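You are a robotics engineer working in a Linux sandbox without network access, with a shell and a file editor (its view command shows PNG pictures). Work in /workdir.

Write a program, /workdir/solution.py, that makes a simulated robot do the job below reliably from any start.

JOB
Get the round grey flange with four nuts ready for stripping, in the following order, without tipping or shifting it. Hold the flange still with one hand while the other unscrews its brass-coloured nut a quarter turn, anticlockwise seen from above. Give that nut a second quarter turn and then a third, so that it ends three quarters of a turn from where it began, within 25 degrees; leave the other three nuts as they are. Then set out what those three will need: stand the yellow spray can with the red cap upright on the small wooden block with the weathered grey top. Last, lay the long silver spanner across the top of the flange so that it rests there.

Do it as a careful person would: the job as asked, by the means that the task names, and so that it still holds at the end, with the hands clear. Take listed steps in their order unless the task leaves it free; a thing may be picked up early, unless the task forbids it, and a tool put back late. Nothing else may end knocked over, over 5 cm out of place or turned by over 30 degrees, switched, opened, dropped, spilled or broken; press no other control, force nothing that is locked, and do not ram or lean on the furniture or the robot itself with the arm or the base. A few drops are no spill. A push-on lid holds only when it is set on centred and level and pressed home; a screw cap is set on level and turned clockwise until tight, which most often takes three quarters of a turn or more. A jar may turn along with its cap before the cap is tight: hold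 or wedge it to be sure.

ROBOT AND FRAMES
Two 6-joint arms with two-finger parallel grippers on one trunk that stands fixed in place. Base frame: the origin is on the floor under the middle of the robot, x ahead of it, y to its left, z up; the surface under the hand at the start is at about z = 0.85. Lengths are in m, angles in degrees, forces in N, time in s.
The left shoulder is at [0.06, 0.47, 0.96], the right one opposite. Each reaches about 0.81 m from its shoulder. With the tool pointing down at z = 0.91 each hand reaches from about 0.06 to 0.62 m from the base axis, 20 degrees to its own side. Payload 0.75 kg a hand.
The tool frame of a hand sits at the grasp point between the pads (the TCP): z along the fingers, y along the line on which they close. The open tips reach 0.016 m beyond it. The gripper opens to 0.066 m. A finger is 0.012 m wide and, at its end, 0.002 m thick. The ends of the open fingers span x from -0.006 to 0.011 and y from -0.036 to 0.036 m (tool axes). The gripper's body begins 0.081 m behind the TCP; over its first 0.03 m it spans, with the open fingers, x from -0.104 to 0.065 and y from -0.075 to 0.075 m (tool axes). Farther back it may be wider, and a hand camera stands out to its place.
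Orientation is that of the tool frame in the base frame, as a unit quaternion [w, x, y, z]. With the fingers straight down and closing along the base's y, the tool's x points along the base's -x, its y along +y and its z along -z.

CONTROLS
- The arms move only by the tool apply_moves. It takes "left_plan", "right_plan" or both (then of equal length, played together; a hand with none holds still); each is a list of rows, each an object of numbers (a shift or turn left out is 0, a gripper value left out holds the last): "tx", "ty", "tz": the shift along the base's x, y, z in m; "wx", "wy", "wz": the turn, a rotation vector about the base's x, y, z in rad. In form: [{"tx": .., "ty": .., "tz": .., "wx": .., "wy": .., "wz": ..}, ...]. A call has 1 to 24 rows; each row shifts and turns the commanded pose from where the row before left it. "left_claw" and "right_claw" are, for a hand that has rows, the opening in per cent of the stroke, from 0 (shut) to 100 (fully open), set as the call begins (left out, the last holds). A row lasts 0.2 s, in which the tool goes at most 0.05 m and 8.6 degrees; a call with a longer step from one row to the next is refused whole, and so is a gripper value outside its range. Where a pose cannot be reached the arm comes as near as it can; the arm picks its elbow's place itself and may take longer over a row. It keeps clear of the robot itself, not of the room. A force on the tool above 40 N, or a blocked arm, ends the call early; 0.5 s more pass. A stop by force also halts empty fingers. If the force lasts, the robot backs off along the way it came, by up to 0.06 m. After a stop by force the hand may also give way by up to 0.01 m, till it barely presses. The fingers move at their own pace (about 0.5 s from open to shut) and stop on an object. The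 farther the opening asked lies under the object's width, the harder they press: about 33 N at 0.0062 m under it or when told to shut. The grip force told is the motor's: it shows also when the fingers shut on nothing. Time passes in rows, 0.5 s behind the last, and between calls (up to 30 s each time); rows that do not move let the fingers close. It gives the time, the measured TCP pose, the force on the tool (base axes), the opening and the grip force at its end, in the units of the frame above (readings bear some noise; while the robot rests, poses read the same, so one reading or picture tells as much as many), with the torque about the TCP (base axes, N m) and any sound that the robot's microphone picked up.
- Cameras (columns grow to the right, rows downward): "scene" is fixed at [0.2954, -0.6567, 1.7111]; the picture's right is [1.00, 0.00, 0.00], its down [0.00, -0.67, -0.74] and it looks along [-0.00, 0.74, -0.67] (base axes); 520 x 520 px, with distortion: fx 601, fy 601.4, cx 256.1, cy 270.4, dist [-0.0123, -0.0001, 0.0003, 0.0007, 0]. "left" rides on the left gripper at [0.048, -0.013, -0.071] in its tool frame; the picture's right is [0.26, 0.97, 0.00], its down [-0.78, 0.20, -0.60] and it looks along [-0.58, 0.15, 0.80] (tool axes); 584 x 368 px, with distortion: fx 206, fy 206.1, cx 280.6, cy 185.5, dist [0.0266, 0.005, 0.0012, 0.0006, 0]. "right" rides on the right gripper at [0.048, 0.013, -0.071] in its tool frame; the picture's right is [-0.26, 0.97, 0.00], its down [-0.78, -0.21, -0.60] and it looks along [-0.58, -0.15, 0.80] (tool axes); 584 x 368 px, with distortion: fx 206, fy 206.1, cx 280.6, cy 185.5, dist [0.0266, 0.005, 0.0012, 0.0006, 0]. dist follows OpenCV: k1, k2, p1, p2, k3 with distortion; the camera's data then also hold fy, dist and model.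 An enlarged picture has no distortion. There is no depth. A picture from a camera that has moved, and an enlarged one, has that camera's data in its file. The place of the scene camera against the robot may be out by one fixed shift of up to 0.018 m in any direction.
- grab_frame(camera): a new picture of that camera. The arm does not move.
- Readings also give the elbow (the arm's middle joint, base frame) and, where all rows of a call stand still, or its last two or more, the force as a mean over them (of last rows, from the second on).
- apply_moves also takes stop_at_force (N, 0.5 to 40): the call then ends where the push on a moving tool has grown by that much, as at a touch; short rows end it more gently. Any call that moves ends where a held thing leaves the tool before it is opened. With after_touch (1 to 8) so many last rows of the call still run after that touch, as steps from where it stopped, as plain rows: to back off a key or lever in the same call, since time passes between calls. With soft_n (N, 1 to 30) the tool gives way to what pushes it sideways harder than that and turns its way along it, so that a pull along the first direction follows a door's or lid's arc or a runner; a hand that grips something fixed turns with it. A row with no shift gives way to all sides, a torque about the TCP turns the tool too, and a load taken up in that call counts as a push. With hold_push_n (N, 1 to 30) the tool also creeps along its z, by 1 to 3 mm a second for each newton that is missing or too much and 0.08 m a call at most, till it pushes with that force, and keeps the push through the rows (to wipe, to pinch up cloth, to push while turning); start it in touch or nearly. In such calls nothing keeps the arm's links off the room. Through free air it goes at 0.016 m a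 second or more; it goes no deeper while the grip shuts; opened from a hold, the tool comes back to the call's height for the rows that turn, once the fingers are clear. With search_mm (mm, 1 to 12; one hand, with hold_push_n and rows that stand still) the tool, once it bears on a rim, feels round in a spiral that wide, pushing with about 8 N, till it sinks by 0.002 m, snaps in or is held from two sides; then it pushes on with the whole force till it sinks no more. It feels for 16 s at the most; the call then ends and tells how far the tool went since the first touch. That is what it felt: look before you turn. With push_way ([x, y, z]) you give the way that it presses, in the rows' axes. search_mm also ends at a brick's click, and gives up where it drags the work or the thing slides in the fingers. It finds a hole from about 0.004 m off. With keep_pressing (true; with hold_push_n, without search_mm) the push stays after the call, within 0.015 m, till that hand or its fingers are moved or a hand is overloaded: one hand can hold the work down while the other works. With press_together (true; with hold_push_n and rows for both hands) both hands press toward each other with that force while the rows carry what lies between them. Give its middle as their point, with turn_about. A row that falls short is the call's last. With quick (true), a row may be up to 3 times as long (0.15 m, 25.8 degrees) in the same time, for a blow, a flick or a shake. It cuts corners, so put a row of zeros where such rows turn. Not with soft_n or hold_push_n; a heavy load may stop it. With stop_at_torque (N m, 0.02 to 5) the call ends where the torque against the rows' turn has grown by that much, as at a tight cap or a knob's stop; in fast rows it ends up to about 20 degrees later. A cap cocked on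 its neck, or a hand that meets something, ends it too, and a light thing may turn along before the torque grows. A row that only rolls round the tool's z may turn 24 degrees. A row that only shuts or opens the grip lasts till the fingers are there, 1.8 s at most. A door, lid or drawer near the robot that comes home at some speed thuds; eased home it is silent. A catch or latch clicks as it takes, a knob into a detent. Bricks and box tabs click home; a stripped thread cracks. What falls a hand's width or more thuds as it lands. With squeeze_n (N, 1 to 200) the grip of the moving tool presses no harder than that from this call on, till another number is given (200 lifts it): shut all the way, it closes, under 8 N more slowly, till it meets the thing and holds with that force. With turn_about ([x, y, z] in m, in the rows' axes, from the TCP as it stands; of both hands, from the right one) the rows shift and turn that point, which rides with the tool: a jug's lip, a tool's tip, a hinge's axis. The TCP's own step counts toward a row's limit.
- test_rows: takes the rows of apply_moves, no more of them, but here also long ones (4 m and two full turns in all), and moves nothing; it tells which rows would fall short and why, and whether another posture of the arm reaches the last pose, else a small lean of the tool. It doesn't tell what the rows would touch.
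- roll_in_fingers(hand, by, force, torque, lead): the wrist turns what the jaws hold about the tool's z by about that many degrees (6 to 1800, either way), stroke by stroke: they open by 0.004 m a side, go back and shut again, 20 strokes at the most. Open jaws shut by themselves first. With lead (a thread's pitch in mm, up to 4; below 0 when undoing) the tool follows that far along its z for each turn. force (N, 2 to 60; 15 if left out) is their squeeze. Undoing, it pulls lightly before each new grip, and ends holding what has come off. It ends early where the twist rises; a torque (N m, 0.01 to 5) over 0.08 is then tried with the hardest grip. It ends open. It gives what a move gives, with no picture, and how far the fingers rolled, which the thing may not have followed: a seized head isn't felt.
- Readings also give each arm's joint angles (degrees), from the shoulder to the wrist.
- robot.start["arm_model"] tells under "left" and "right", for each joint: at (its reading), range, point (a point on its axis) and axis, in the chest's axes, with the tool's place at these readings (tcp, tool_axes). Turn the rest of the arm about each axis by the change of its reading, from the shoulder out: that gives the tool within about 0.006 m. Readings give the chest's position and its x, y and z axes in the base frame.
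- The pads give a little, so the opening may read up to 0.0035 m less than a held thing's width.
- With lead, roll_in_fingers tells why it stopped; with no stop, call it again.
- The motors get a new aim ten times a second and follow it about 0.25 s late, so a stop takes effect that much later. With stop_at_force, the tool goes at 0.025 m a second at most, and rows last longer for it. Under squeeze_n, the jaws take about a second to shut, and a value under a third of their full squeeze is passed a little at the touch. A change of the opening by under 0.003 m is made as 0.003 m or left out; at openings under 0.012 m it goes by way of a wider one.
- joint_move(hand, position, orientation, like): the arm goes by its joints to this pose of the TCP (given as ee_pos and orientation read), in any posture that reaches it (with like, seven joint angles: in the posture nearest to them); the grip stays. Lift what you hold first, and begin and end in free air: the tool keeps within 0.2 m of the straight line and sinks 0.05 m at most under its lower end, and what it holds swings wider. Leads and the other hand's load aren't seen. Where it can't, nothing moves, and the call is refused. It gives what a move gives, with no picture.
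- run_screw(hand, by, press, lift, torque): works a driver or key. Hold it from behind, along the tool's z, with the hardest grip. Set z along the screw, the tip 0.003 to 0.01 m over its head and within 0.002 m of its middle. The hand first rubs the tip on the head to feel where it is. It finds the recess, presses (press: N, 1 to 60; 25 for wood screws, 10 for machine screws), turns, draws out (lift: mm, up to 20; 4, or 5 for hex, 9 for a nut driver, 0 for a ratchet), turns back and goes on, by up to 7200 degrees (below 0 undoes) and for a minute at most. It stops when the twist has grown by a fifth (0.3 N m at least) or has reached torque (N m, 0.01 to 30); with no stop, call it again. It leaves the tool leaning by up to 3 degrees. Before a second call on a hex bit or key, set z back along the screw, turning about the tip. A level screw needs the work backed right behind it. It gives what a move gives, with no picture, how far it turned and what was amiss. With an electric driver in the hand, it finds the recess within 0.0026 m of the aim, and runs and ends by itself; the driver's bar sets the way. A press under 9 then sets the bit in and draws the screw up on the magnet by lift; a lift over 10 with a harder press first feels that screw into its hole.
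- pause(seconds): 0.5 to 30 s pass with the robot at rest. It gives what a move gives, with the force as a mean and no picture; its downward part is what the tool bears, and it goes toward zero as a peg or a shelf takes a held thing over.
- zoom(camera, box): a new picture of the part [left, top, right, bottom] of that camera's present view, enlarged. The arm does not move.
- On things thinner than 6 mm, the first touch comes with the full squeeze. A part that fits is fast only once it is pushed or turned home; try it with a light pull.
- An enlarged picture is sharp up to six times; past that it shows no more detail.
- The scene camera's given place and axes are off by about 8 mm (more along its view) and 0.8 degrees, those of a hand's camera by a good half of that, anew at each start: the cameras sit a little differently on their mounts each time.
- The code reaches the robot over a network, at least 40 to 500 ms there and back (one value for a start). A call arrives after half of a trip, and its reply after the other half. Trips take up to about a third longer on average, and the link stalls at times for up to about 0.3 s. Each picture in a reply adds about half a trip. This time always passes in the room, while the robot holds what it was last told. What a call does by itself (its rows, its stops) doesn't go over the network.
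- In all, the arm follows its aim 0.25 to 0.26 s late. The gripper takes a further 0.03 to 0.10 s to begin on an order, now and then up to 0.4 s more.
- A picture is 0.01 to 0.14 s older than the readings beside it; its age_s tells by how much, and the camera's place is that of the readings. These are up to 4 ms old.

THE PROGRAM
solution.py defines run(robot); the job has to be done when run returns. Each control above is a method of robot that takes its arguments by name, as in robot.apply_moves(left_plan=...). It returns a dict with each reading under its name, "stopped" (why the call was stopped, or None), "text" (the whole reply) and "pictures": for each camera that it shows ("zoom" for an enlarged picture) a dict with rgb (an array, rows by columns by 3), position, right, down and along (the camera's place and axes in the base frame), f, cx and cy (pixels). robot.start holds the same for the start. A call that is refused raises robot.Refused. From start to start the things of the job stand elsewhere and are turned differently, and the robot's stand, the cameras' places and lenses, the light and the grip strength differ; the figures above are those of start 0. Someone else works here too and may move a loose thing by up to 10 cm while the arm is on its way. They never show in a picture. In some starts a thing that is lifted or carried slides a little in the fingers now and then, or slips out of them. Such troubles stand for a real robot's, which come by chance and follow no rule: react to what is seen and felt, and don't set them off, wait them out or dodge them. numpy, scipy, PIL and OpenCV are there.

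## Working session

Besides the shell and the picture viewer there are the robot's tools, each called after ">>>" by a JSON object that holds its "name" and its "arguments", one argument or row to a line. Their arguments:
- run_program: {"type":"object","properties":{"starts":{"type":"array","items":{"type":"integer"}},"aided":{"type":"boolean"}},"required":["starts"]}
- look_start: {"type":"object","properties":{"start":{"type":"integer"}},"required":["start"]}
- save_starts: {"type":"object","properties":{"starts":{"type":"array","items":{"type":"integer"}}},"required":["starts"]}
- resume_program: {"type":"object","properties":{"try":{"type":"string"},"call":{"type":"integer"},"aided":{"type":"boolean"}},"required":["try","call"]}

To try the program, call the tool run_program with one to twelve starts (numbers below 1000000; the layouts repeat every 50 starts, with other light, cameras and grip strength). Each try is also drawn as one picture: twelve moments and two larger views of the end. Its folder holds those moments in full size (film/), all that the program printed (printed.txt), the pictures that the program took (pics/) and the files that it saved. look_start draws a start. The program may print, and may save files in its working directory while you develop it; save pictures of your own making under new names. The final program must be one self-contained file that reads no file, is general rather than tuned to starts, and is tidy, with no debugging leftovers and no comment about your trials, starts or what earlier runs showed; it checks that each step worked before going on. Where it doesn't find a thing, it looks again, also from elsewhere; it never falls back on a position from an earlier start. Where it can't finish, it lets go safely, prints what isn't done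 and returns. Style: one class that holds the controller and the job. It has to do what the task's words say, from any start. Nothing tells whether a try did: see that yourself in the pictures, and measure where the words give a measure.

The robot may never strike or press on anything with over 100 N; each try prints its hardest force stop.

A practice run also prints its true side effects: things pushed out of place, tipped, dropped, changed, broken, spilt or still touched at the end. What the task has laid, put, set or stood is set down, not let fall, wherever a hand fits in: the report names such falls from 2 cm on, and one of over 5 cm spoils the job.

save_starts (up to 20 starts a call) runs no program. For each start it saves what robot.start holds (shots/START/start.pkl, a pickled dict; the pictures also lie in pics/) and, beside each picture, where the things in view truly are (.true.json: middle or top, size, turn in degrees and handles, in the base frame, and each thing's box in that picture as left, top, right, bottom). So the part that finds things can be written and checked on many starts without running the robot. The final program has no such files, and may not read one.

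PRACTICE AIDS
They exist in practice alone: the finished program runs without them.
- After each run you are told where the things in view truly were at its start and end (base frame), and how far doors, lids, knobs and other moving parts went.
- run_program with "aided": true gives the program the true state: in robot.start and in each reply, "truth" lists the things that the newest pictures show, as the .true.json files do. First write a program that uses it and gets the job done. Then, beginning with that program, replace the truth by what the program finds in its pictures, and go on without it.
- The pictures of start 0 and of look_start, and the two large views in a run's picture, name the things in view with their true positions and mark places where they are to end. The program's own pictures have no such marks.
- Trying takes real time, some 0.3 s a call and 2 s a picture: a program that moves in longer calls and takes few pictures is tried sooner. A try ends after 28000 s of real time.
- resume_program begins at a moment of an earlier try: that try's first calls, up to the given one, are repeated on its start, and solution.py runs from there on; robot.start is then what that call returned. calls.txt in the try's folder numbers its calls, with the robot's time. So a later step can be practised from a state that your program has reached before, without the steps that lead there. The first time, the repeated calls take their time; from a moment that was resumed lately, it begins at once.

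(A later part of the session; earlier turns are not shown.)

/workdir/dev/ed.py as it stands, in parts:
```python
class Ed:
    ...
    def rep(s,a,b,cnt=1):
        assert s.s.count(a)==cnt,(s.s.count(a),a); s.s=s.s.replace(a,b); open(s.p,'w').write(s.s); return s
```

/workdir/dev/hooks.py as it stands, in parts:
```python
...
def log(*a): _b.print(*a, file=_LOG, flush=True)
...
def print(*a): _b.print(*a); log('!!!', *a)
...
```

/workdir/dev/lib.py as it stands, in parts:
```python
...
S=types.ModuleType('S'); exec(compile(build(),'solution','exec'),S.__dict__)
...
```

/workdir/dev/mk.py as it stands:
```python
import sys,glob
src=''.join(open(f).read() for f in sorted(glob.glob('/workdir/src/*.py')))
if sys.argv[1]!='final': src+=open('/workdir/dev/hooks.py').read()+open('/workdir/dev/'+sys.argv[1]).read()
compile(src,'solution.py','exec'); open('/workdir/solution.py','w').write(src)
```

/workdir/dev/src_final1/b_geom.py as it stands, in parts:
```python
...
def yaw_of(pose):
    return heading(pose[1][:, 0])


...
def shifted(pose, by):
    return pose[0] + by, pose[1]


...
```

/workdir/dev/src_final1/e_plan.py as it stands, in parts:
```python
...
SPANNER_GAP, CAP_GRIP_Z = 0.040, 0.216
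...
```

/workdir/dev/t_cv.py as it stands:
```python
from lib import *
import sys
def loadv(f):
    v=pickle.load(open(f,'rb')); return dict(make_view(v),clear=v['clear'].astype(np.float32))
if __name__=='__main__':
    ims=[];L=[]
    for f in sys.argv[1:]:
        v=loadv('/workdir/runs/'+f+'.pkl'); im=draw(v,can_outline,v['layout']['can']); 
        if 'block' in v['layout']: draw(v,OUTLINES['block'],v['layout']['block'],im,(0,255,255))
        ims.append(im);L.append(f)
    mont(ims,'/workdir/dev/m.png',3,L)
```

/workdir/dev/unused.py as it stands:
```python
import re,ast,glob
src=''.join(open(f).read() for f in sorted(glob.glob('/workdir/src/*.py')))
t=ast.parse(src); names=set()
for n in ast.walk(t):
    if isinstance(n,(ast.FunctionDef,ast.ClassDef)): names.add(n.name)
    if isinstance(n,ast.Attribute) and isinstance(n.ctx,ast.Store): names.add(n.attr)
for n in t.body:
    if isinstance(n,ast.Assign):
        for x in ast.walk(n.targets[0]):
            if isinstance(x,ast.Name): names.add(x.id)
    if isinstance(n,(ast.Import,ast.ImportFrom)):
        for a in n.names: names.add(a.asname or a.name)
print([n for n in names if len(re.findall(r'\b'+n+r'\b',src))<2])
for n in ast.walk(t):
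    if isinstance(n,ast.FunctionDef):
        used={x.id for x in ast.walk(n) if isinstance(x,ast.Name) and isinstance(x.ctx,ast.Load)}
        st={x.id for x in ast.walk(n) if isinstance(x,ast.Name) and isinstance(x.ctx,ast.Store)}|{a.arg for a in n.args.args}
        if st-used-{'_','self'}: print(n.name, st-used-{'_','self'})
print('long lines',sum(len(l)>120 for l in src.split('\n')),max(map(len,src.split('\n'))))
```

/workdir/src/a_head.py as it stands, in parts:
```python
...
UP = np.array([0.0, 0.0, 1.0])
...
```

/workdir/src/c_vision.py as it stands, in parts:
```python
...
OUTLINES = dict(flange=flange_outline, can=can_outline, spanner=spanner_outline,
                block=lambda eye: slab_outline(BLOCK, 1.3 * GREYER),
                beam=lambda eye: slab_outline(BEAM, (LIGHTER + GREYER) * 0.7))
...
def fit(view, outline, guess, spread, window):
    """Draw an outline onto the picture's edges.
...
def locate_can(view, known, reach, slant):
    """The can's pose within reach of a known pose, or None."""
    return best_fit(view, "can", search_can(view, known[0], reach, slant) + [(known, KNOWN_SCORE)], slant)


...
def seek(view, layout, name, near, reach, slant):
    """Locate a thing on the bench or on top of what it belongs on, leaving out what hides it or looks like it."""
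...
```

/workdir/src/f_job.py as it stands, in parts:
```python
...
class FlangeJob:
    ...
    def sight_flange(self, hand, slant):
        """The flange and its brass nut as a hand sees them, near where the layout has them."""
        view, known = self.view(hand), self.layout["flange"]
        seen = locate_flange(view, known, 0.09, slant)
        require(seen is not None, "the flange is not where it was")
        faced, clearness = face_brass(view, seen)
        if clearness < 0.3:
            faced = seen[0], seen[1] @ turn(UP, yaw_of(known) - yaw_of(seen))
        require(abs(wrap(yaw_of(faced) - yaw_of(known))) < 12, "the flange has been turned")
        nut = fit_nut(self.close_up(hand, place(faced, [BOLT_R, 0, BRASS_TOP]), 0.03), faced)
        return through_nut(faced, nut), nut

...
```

```bash
cd /workdir/dev; python3 - <<'E'
from ed import Ed
Ed('src/f_job.py').rep('''yaw_of(known))) < 12, "the flange has been turned")''','''yaw_of(known))) < 20, "the flange has been turned")''')
E
cat > t_dead.py <<'E'
from t_cv import *
import re
J=[]
for f in sorted(glob.glob('/workdir/runs/0[2-4]*/log.txt')):
    L=open(f).read().split('\n'); got=set()
    for k,l in enumerate(L[:-3]):
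        m=re.match(r'  (v\d+_\w+)$',l)
        if not m: continue
        kind=None
        if 'scene' in l and 'best_fit (can, 3)' in L[k+1]: kind='over'
        if 'right' in l and 'best_fit (can, 2)' in L[k+1]: kind='pick' if 'settle' in L[k-1] else 'look'
        if kind and (kind not in got): J.append((kind,f[:-7]+m.group(1)+'.pkl')); got.add(kind)
M=[]
def best_fit(view,name,C,slant):
    sp=[.02,.02,.004*slant,slant,slant,.01 if name in('flange','can') else 8]; R=[]
    for p,s in C:
        q,su,vi=fit(view,OUTLINES[name],p,sp,.005 if name=='can' else .008); R.append((.5*su*min(1,vi/.4)+.5*s,su,vi,s,q))
    b=max(R,key=lambda r:r[0]); M.append((name,)+b[:4]); return b[4]
S.best_fit=best_fit
def one(j):
    kind,f=j; M.clear(); v=loadv(f); L=dict(v['layout'])
    if kind=='over':
        L['can']=S.locate_can(v,shifted((v['tools']['right'][0],np.eye(3)),-CAP_GRIP_Z*UP),.05,3); S.seek(v,L,'block',L['block'][0],.14,.8)
    elif kind=='pick': S.locate_can(v,L['can'],.03,2)
    else: S.seek(v,L,'can',L['can'][0],.14,2)
    return [(kind+' '+m[0],f[14:])+m[1:] for m in M]
if __name__=='__main__':
    from multiprocessing import Pool
    A=[r for R in Pool(2).imap(one,J) for r in R]
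    for k in sorted({a[0] for a in A}):
        B=sorted([a for a in A if a[0]==k],key=lambda a:a[2]); print(k,len(B),np.percentile([b[2] for b in B],[10,50,90]).round(2))
        for b in B[:5]: print('    ',b[1],np.round(b[2:],2))
E
time OMP_NUM_THREADS=1 timeout 570 python3 t_dead.py
```

```text
look can 51 [0.7  0.75 0.79]
     021_start25/v198_right.pkl [0.64 0.83 1.   0.45]
     023_start54/v174_right.pkl [0.67 0.84 1.   0.51]
     023_start50/v019_right.pkl [0.69 0.83 1.   0.54]
     024_start61/v132_right.pkl [0.69 0.8  1.   0.58]
     043_start425/v170_right.pkl [0.7  0.84 1.   0.55]
over block 50 [0.81 0.91 0.97]
     043_start425/v181_scene.pkl [0.75 0.72 0.82 0.79]
     024_start71/v169_scene.pkl [0.78 0.81 0.82 0.75]
     021_start25/v209_scene.pkl [0.78 0.76 0.81 0.81]
     043_start407/v156_scene.pkl [0.8  0.95 0.85 0.66]
     026_start64/v198_scene.pkl [0.81 0.75 0.81 0.87]
over can 50 [0.86 0.92 0.98]
     022_start32/v166_scene.pkl [0.81 0.92 0.78 0.7 ]
     033_start82/v194_scene.pkl [0.83 0.89 0.88 0.77]
     022_start26/v215_scene.pkl [0.85 0.82 0.75 0.89]
     026_start59/v162_scene.pkl [0.86 0.88 0.89 0.84]
     022_start1/v194_scene.pkl [0.86 0.79 0.88 0.94]
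pick can 51 [0.72 0.78 0.82]
     024_start61/v136_right.pkl [0.62 0.64 0.47 0.6 ]
     022_start32/v159_right.pkl [0.68 0.71 0.46 0.65]
     034_start85/v260_right.pkl [0.7  0.85 0.52 0.56]
     023_start57/v136_right.pkl [0.71 0.82 0.53 0.59]
     033_start85/v235_right.pkl [0.72 0.88 0.57 0.56]
real	0m23.317s
user	0m43.807s
sys	0m1.118s
```

```bash
cd /workdir; awk 'length>120' src/*.py; python3 dev/unused.py; python3 dev/mk.py final; rm -rf dev/src_final2; cp -r src dev/src_final2; grep -c "" solution.py; grep -n "open(\|pickle\|truth" solution.py; md5sum solution.py
```

```text
['__init__']
spanner_outline {'eye'}
cost {'angle'}
long lines 0 120
1741
68ac689cec9ba380b937767708525080  solution.py
```

>>> {"name": "run_program", "arguments": {
  "starts": [45,46,47,48,49]
}}

```text
start 45: the program ran to its end; ended at 382 s after 205 calls; force stops 0; side effects: none; picture: runs/044_start45/film.png
truly, at the start (base frame, m): bolted pipe flange middle [0.485, 0.185, 0.867], turned 82.0 degrees; brass flange nut middle [0.442, 0.153, 0.896], turned to 1080.0 degrees (shut 0.0, open 1440.0); rust remover middle [0.427, -0.281, 0.967], turned 45.0 degrees; weathered block middle [0.354, -0.004, 0.87], turned -102.0 degrees; bench spanner middle [0.386, 0.415, 0.853], turned 64.0 degrees; rusty flange nut middle [0.453, 0.229, 0.891], turned to -0.0 degrees (shut 0.0, open 1440.0); outer nail middle [0.54, -0.03, 0.93], slid to 0.0 (shut 0.0, open 0.03); nut collar middle [0.442, 0.153, 0.89], slid to 0.0053 (shut -0.001, open 0.009); nut collar middle [0.453, 0.229, 0.885], slid to -0.0 (shut -0.001, open 0.009); inner nail middle [0.54, -0.1, 0.93], slid to 0.0 (shut 0.0, open 0.03); black flange nut middle [0.528, 0.217, 0.891], turned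 to -0.0 degrees (shut 0.0, open 1440.0); zinc flange nut middle [0.517, 0.142, 0.891], turned to -0.0 degrees (shut 0.0, open 1440.0); pine trial beam middle [0.54, -0.19, 0.885], turned 90.0 degrees; second brass screw middle [0.54, -0.27, 0.931], slid to 0.0 (shut 0.0, open 0.029); bracket with rivet middle [0.53, 0.39, 0.885], turned 90.0 degrees; first brass screw middle [0.54, -0.35, 0.931], slid to 0.0 (shut 0.0, open 0.029)
truly, at the end (base frame, m): bolted pipe flange middle [0.485, 0.185, 0.867], turned 82.0 degrees; brass flange nut middle [0.441, 0.153, 0.898], turned to 1347.3 degrees (shut 0.0, open 1440.0); rust remover middle [0.35, -0.002, 1.008], turned 74.0 degrees; weathered block middle [0.354, -0.004, 0.87], turned -102.0 degrees; bench spanner middle [0.492, 0.184, 0.887], turned -7.0 degrees; impact wrench socket middle [0.569, -0.622, 1.087], turned to 0.0 degrees (shut 0.0, open 360.0); rusty flange nut middle [0.453, 0.228, 0.891], turned to -0.0 degrees (shut 0.0, open 1440.0); nut collar middle [0.453, 0.228, 0.885], slid to -0.0 (shut -0.001, open 0.009); impact driver chuck middle [0.606, -0.731, 1.087], turned to 0.0 degrees (shut 0.0, open 360.0); trigger middle [0.642, -0.624, 1.029], slid to -0.0 (shut 0.0, open 0.008); bracket with rivet middle [0.53, 0.39, 0.885], turned 90.0 degrees; nut collar middle [0.441, 0.153, 0.892], slid to 0.0065 (shut -0.001, open 0.009); black flange nut middle [0.528, 0.217, 0.891], turned to -0.0 degrees (shut 0.0, open 1440.0); nut collar middle [0.528, 0.217, 0.885], slid to -0.0 (shut -0.001, open 0.009); impact wrench middle [0.666, -0.625, 1.019], turned 178.0 degrees; cordless drill chuck middle [0.587, -0.838, 1.087], turned to 0.0 degrees (shut 0.0, open 360.0)
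truly, parts that move: brass flange nut turns from 0 (shut) to 1440 (open) degrees: 1080 at the start, 1079.2 to 1347.4 on the way, 1347.3 at the end; rusty flange nut turns from 0 (shut) to 1440 (open) degrees: -0 at the start, -0 to -0 on the way, -0 at the end; outer nail slides from 0 (shut) to 30 (open) mm: 0 at the start, 0 to 0 on the way, 0 at the end; nut collar slides from -1 (shut) to 9 (open) mm: 5.3 at the start, -0 to 6.5 on the way, -0 at the end; inner nail slides from 0 (shut) to 30 (open) mm: 0 at the start, 0 to 0 on the way, 0 at the end; black flange nut turns from 0 (shut) to 1440 (open) degrees: -0 at the start, -0 to -0 on the way, -0 at the end; zinc flange nut turns from 0 (shut) to 1440 (open) degrees: -0 at the start, -0 to -0 on the way, -0 at the end; second brass screw slides from 0 (shut) to 29 (open) mm: 0 at the start, 0 to 0 on the way, 0 at the end
Done: the nut is turned by 266 degrees, the can and the spanner are set out.

start 46: the program ran to its end; ended at 503 s after 248 calls; force stops 0; side effects: none; picture: runs/044_start46/film.png
truly, at the start (base frame, m): bolted pipe flange middle [0.537, 0.194, 0.867], turned 157.0 degrees; brass flange nut middle [0.557, 0.144, 0.896], turned to 1080.0 degrees (shut 0.0, open 1440.0); rust remover middle [0.365, -0.29, 0.967], turned -88.0 degrees; weathered block middle [0.266, -0.08, 0.87], turned 70.0 degrees; bench spanner middle [0.283, 0.342, 0.853], turned 40.0 degrees; rusty flange nut middle [0.487, 0.174, 0.891], turned to -0.0 degrees (shut 0.0, open 1440.0); nut collar middle [0.487, 0.174, 0.885], slid to -0.0 (shut -0.001, open 0.009); outer nail middle [0.54, -0.03, 0.93], slid to 0.0 (shut 0.0, open 0.03); inner nail middle [0.54, -0.1, 0.93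], slid to 0.0 (shut 0.0, open 0.03); black flange nut middle [0.517, 0.244, 0.891], turned to -0.0 degrees (shut 0.0, open 1440.0); nut collar middle [0.517, 0.244, 0.885], slid to -0.0 (shut -0.001, open 0.009); black screw middle [0.54, -0.19, 0.902], slid to 0.029 (shut 0.0, open 0.029); nut collar middle [0.557, 0.144, 0.89], slid to 0.0053 (shut -0.001, open 0.009); pine trial beam middle [0.54, -0.19, 0.885], turned 90.0 degrees; zinc flange nut middle [0.587, 0.214, 0.891], turned to -0.0 degrees (shut 0.0, open 1440.0); second brass screw middle [0.54, -0.27, 0.931], slid to 0.0 (shut 0.0, open 0.029)
truly, at the end (base frame, m): bolted pipe flange middle [0.537, 0.194, 0.867], turned 157.0 degrees; brass flange nut middle [0.558, 0.144, 0.898], turned to 1352.1 degrees (shut 0.0, open 1440.0); rust remover middle [0.269, -0.08, 1.008], turned -58.0 degrees; weathered block middle [0.266, -0.08, 0.87], turned 70.0 degrees; bench spanner middle [0.537, 0.189, 0.887], turned -113.0 degrees; impact wrench socket middle [0.568, -0.622, 1.087], turned to 0.0 degrees (shut 0.0, open 360.0); impact driver chuck middle [0.606, -0.732, 1.087], turned to 0.0 degrees (shut 0.0, open 360.0); trigger middle [0.641, -0.624, 1.029], slid to -0.0 (shut 0.0, open 0.008); black flange nut middle [0.517, 0.244, 0.891], turned to -0.0 degrees (shut 0.0, open 1440.0); nut collar middle [0.517, 0.244, 0.885], slid to -0.0 (shut -0.001, open 0.009); bracket with rivet middle [0.53, 0.39, 0.885], turned 90.0 degrees; rusty flange nut middle [0.487, 0.174, 0.891], turned to -0.0 degrees (shut 0.0, open 1440.0); impact wrench middle [0.666, -0.625, 1.019], turned 178.0 degrees; nut collar middle [0.487, 0.174, 0.885], slid to -0.0 (shut -0.001, open 0.009); first brass screw middle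 [0.54, -0.35, 0.931], slid to 0.0 (shut 0.0, open 0.029); cordless drill chuck middle [0.586, -0.838, 1.087], turned to 0.0 degrees (shut 0.0, open 360.0)
truly, parts that move: brass flange nut turns from 0 (shut) to 1440 (open) degrees: 1080 at the start, 1079.9 to 1352.1 on the way, 1352.1 at the end; rusty flange nut turns from 0 (shut) to 1440 (open) degrees: -0 at the start, -0 to -0 on the way, -0 at the end; nut collar slides from -1 (shut) to 9 (open) mm: -0 at the start, -0 to 6.6 on the way, -0 at the end; outer nail slides from 0 (shut) to 30 (open) mm: 0 at the start, 0 to 0 on the way, 0 at the end; inner nail slides from 0 (shut) to 30 (open) mm: 0 at the start, 0 to 0 on the way, 0 at the end; black flange nut turns from 0 (shut) to 1440 (open) degrees: -0 at the start, -0 to -0 on the way, -0 at the end; black screw slides from 0 (shut) to 29 (open) mm: 29 at the start, 29 to 29 on the way, 29 at the end; zinc flange nut turns from 0 (shut) to 1440 (open) degrees: -0 at the start, -0 to -0 on the way, -0 at the end
Trouble: the spanner is not under the fingers.
Done: the nut is turned by 273 degrees, the can and the spanner are set out.

start 47: the program ran to its end; ended at 407 s after 204 calls; force stops 3, the hardest at 40 N; side effects: none; picture: runs/044_start47/film.png
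truly, at the start (base frame, m): bolted pipe flange middle [0.482, 0.206, 0.867], turned -7.0 degrees; brass flange nut middle [0.449, 0.248, 0.896], turned to 1080.0 degrees (shut 0.0, open 1440.0); rust remover middle [0.36, -0.205, 0.967], turned -37.0 degrees; weathered block middle [0.341, -0.051, 0.87], turned 178.0 degrees; bench spanner middle [0.293, 0.231, 0.853], turned -91.0 degrees; zinc flange nut middle [0.44, 0.173, 0.891], turned to -0.0 degrees (shut 0.0, open 1440.0); nut collar middle [0.44, 0.173, 0.885], slid to -0.0 (shut -0.001, open 0.009); nut collar middle [0.449, 0.248, 0.89], slid to 0.0053 (shut -0.001, open 0.009); impact wrench socket middle [0.568, -0.622, 1.087], turned to 0.0 degrees (shut 0.0, open 360.0); black flange nut middle [0.515, 0.164, 0.891], turned to -0.0 degrees (shut 0.0, open 1440.0); rusty flange nut middle [0.524, 0.239, 0.891], turned to -0.0 degrees (shut 0.0, open 1440.0); first brass screw middle [0.54, -0.35, 0.931], slid to 0.0 (shut 0.0, open 0.029); trigger middle [0.641, -0.516, 1.029], slid to -0.0 (shut 0.0, open 0.008); second brass screw middle [0.54, -0.27, 0.931], slid to 0.0 (shut 0.0, open 0.029); trigger middle [0.641, -0.624, 1.029], slid to -0.0 (shut 0.0, open 0.008); cordless riveter middle [0.65, -0.515, 1.012], turned -179.0 degrees
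truly, at the end (base frame, m): bolted pipe flange middle [0.482, 0.206, 0.867], turned -7.0 degrees; brass flange nut middle [0.448, 0.249, 0.898], turned to 1345.5 degrees (shut 0.0, open 1440.0); rust remover middle [0.343, -0.054, 1.008], turned -22.0 degrees; weathered block middle [0.341, -0.051, 0.87], turned 178.0 degrees; bench spanner middle [0.482, 0.208, 0.887], turned -8.0 degrees; impact wrench socket middle [0.568, -0.622, 1.087], turned to 0.0 degrees (shut 0.0, open 360.0); nut collar middle [0.448, 0.249, 0.892], slid to 0.0065 (shut -0.001, open 0.009); impact driver chuck middle [0.606, -0.732, 1.087], turned to 0.0 degrees (shut 0.0, open 360.0); trigger middle [0.641, -0.624, 1.029], slid to -0.0 (shut 0.0, open 0.008); zinc flange nut middle [0.439, 0.173, 0.891], turned to -0.0 degrees (shut 0.0, open 1440.0); nut collar middle [0.439, 0.173, 0.885], slid to -0.0 (shut -0.001, open 0.009); bracket with rivet middle [0.53, 0.39, 0.885], turned 90.0 degrees; rusty flange nut middle [0.524, 0.24, 0.891], turned to -0.0 degrees (shut 0.0, open 1440.0); nut collar middle [0.524, 0.24, 0.885], slid to -0.0 (shut -0.001, open 0.009); impact wrench middle [0.666, -0.625, 1.019], turned 178.0 degrees; first brass screw middle [0.54, -0.35, 0.931], slid to 0.0 (shut 0.0, open 0.029)
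truly, parts that move: brass flange nut turns from 0 (shut) to 1440 (open) degrees: 1080 at the start, 1079.8 to 1345.5 on the way, 1345.5 at the end; zinc flange nut turns from 0 (shut) to 1440 (open) degrees: -0 at the start, -0 to -0 on the way, -0 at the end; nut collar slides from -1 (shut) to 9 (open) mm: -0 at the start, -0 to 6.5 on the way, -0 at the end; impact wrench socket turns from 0 (shut) to 360 (open) degrees: 0 at the start, 0 to 0 on the way, 0 at the end; black flange nut turns from 0 (shut) to 1440 (open) degrees: -0 at the start, -0 to -0 on the way, -0 at the end; rusty flange nut turns from 0 (shut) to 1440 (open) degrees: -0 at the start, -0 to -0 on the way, -0 at the end; first brass screw slides from 0 (shut) to 29 (open) mm: 0 at the start, 0 to 0 on the way, 0 at the end; trigger slides from 0 (shut) to 8 (open) mm: -0 at the start, -0 to -0 on the way, -0 at the end
Done: the nut is turned by 269 degrees, the can and the spanner are set out.

start 48: the program ran to its end; ended at 431 s after 272 calls; force stops 0; side effects: none; picture: runs/044_start48/film.png
truly, at the start (base frame, m): bolted pipe flange middle [0.493, 0.049, 0.867], turned -1.0 degrees; brass flange nut middle [0.456, 0.088, 0.896], turned to 1080.0 degrees (shut 0.0, open 1440.0); rust remover middle [0.469, -0.375, 0.967], turned 92.0 degrees; weathered block middle [0.493, -0.25, 0.87], turned 162.0 degrees; bench spanner middle [0.382, 0.281, 0.853], turned -88.0 degrees; nut collar middle [0.456, 0.088, 0.89], slid to 0.0053 (shut -0.001, open 0.009); zinc flange nut middle [0.454, 0.012, 0.891], turned to -0.0 degrees (shut 0.0, open 1440.0); rusty flange nut middle [0.532, 0.086, 0.891], turned to -0.0 degrees (shut 0.0, open 1440.0);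 nut collar middle [0.532, 0.086, 0.885], slid to -0.0 (shut -0.001, open 0.009); black flange nut middle [0.53, 0.01, 0.891], turned to -0.0 degrees (shut 0.0, open 1440.0); nut collar middle [0.53, 0.01, 0.885], slid to -0.0 (shut -0.001, open 0.009); inner nail middle [0.64, -0.2, 0.93], slid to 0.0 (shut 0.0, open 0.03); outer nail middle [0.64, -0.13, 0.93], slid to 0.0 (shut 0.0, open 0.03); black screw middle [0.64, -0.29, 0.902], slid to 0.029 (shut 0.0, open 0.029); pine trial beam middle [0.64, -0.29, 0.885], turned 90.0 degrees; second brass screw middle [0.64, -0.37, 0.931], slid to 0.0 (shut 0.0, open 0.029)
truly, at the end (base frame, m): bolted pipe flange middle [0.491, 0.051, 0.867], turned -1.0 degrees; brass flange nut middle [0.454, 0.09, 0.898], turned to 1348.2 degrees (shut 0.0, open 1440.0); rust remover middle [0.494, -0.247, 1.008], turned 106.0 degrees; weathered block middle [0.493, -0.25, 0.87], turned 162.0 degrees; bench spanner middle [0.491, 0.051, 0.887], turned -1.0 degrees; impact wrench socket middle [0.668, -0.722, 1.087], turned to 0.0 degrees (shut 0.0, open 360.0); nut collar middle [0.454, 0.09, 0.892], slid to 0.0066 (shut -0.001, open 0.009)
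truly, parts that move: brass flange nut turns from 0 (shut) to 1440 (open) degrees: 1080 at the start, 1080 to 1348.2 on the way, 1348.2 at the end; nut collar slides from -1 (shut) to 9 (open) mm: 5.3 at the start, -0 to 6.6 on the way, 6.6 at the end; zinc flange nut turns from 0 (shut) to 1440 (open) degrees: -0 at the start, -0 to -0 on the way, -0 at the end; rusty flange nut turns from 0 (shut) to 1440 (open) degrees: -0 at the start, -0 to -0 on the way, -0 at the end; black flange nut turns from 0 (shut) to 1440 (open) degrees: -0 at the start, -0 to -0 on the way, -0 at the end; inner nail slides from 0 (shut) to 30 (open) mm: 0 at the start, 0 to 0 on the way, 0 at the end; outer nail slides from 0 (shut) to 30 (open) mm: 0 at the start, 0 to 0 on the way, 0 at the end; black screw slides from 0 (shut) to 29 (open) mm: 29 at the start, 29 to 29 on the way, 29 at the end
Trouble: the spanner is not between the fingers.
Done: the nut is turned by 271 degrees, the can and the spanner are set out.

start 49: the program ran to its end; ended at 366 s after 197 calls; force stops 0; side effects: none; picture: runs/044_start49/film.png
truly, at the start (base frame, m): bolted pipe flange middle [0.479, 0.131, 0.867], turned -157.0 degrees; brass flange nut middle [0.529, 0.111, 0.896], turned to 1080.0 degrees (shut 0.0, open 1440.0); rust remover middle [0.354, -0.266, 0.967], turned 78.0 degrees; weathered block middle [0.26, -0.067, 0.87], turned -178.0 degrees; bench spanner middle [0.323, 0.315, 0.853], turned 161.0 degrees; black flange nut middle [0.429, 0.151, 0.891], turned to -0.0 degrees (shut 0.0, open 1440.0); nut collar middle [0.429, 0.151, 0.885], slid to -0.0 (shut -0.001, open 0.009); rusty flange nut middle [0.459, 0.081, 0.891], turned to -0.0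 degrees (shut 0.0, open 1440.0); zinc flange nut middle [0.499, 0.181, 0.891], turned to -0.0 degrees (shut 0.0, open 1440.0); nut collar middle [0.459, 0.081, 0.885], slid to -0.0 (shut -0.001, open 0.009); nut collar middle [0.499, 0.181, 0.885], slid to -0.0 (shut -0.001, open 0.009); outer nail middle [0.54, -0.03, 0.93], slid to 0.0 (shut 0.0, open 0.03); inner nail middle [0.54, -0.1, 0.93], slid to 0.0 (shut 0.0, open 0.03); nut collar middle [0.529, 0.111, 0.89], slid to 0.0053 (shut -0.001, open 0.009); black screw middle [0.54, -0.19, 0.902], slid to 0.029 (shut 0.0, open 0.029); pine trial beam middle [0.54, -0.19, 0.885], turned 90.0 degrees
truly, at the end (base frame, m): bolted pipe flange middle [0.478, 0.132, 0.867], turned -156.0 degrees; brass flange nut middle [0.529, 0.113, 0.898], turned to 1346.3 degrees (shut 0.0, open 1440.0); rust remover middle [0.261, -0.065, 1.008], turned 107.0 degrees; weathered block middle [0.26, -0.067, 0.87], turned -178.0 degrees; bench spanner middle [0.486, 0.137, 0.887], turned -149.0 degrees; impact wrench socket middle [0.568, -0.622, 1.087], turned to 0.0 degrees (shut 0.0, open 360.0); impact driver chuck middle [0.606, -0.732, 1.087], turned to 0.0 degrees (shut 0.0, open 360.0); trigger middle [0.641, -0.624, 1.029], slid to -0.0 (shut 0.0, open 0.008); bracket with rivet middle [0.53, 0.39, 0.885], turned 90.0 degrees; black flange nut middle [0.428, 0.152, 0.891], turned to -0.0 degrees (shut 0.0, open 1440.0); nut collar middle [0.428, 0.152, 0.885], slid to -0.0 (shut -0.001, open 0.009); zinc flange nut middle [0.498, 0.183, 0.891], turned to -0.0 degrees (shut 0.0, open 1440.0); impact wrench middle [0.666, -0.625, 1.019], turned 178.0 degrees; nut collar middle [0.498, 0.183, 0.885], slid to -0.0 (shut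 -0.001, open 0.009); first brass screw middle [0.54, -0.35, 0.931], slid to 0.0 (shut 0.0, open 0.029); cordless drill chuck middle [0.586, -0.838, 1.087], turned to 0.0 degrees (shut 0.0, open 360.0)
truly, parts that move: brass flange nut turns from 0 (shut) to 1440 (open) degrees: 1080 at the start, 1079.9 to 1346.3 on the way, 1346.3 at the end; black flange nut turns from 0 (shut) to 1440 (open) degrees: -0 at the start, -0 to -0 on the way, -0 at the end; nut collar slides from -1 (shut) to 9 (open) mm: -0 at the start, -0 to 6.5 on the way, -0 at the end; rusty flange nut turns from 0 (shut) to 1440 (open) degrees: -0 at the start, -0 to -0 on the way, -0 at the end; zinc flange nut turns from 0 (shut) to 1440 (open) degrees: -0 at the start, -0 to -0 on the way, -0 at the end; outer nail slides from 0 (shut) to 30 (open) mm: 0 at the start, 0 to 0 on the way, 0 at the end; inner nail slides from 0 (shut) to 30 (open) mm: 0 at the start, 0 to 0 on the way, 0 at the end; black screw slides from 0 (shut) to 29 (open) mm: 29 at the start, 29 to 29 on the way, 29 at the end
Done: the nut is turned by 270 degrees, the can and the spanner are set out.
```

View /workdir/runs/044_start48/film.png

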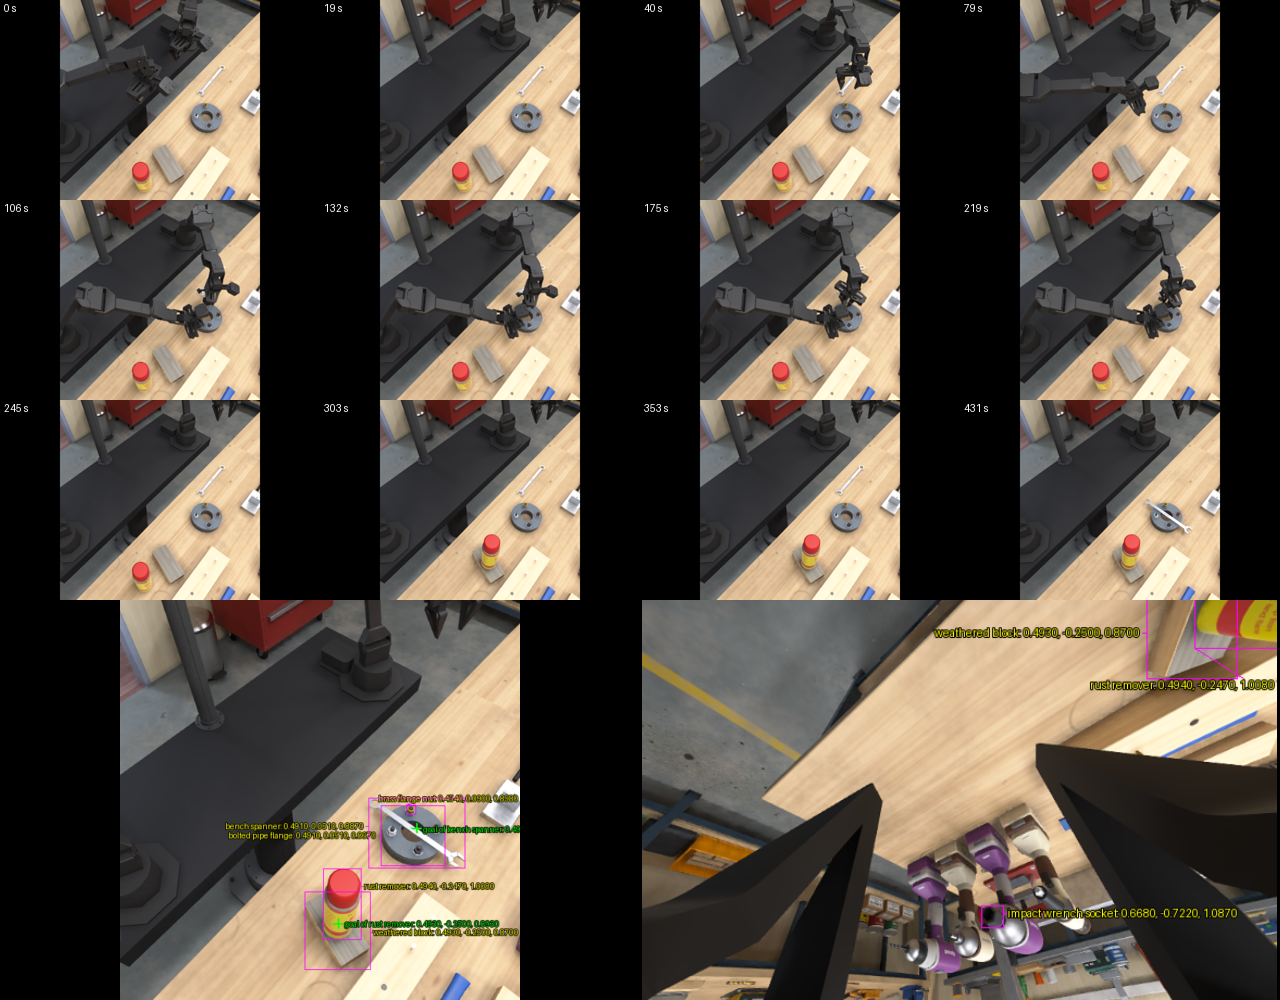

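```bash
cd /workdir; ls runs/044_start48/pics | grep png | tail -32 | tr '\n' ' '; echo; ls runs/044_start46/pics | grep png | tail -26 | tr '\n' ' '; cat dev/mont.py
```

```text
185_zoom.png 189_left.png 190_zoom.png 200_scene.png 201_scene.png 203_left.png 205_left.png 209_right.png 211_zoom.png 214_right.png 216_right.png 225_zoom.png 230_zoom.png 236_scene.png 237_zoom.png 238_scene.png 239_zoom.png 241_left.png 242_left.png 245_left.png 249_left.png 252_left.png 267_scene.png 268_zoom.png 270_left.png 271_left.png 274_left.png 278_left.png 281_left.png 293_left.png 305_left.png 306_zoom.png 
185_zoom.png 197_scene.png 198_zoom.png 201_right.png 204_right.png 213_zoom.png 218_zoom.png 225_scene.png 226_zoom.png 227_scene.png 228_zoom.png 230_left.png 231_left.png 234_left.png 238_left.png 241_left.png 245_scene.png 246_zoom.png 248_left.png 249_left.png 252_left.png 256_left.png 259_left.png 270_left.png 283_left.png 284_zoom.png import sys, pickle, numpy as np
from PIL import Image, ImageDraw
def load(f):
    if f.endswith('.pkl'): return Image.fromarray(pickle.load(open(f,'rb'))['rgb'])
    return Image.open(f).convert('RGB')
def mont(ims,out,cols=3,labels=None,scale=1):
    ims=[Image.fromarray(i) if isinstance(i,np.ndarray) else i for i in ims]
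    if scale!=1: ims=[i.resize((int(i.width*scale),int(i.height*scale)),Image.LANCZOS) for i in ims]
    w=max(i.width for i in ims);h=max(i.height for i in ims); rows=-(-len(ims)//cols)
    M=Image.new('RGB',(w*min(cols,len(ims)),h*rows))
    for k,i in enumerate(ims):
        M.paste(i,((k%cols)*w,(k//cols)*h))
        if labels:
            d=ImageDraw.Draw(M); d.rectangle([(k%cols)*w,(k//cols)*h,(k%cols)*w+6*len(str(labels[k]))+6,(k//cols)*h+13],fill=(0,0,0)); d.text(((k%cols)*w+3,(k//cols)*h+1),str(labels[k]),fill=(255,255,0))
    M.save(out)
if __name__=='__main__':
    out,cols,scale=sys.argv[1],int(sys.argv[2]),float(sys.argv[3]); fs=sys.argv[4:]
    mont([load(f) for f in fs],out,cols,['/'.join(f.split('/')[-3:]).replace('runs/','').replace('pics/','') for f in fs],scale)
```

```bash
cd /workdir && md5sum solution.py && wc -l solution.py && ls runs | tail -5 && grep -nE "open\(|pickle|truth|np\.load|imread|imwrite" solution.py | head
```

```text
68ac689cec9ba380b937767708525080  solution.py
1741 solution.py
044_start45
044_start46
044_start47
044_start48
044_start49
```

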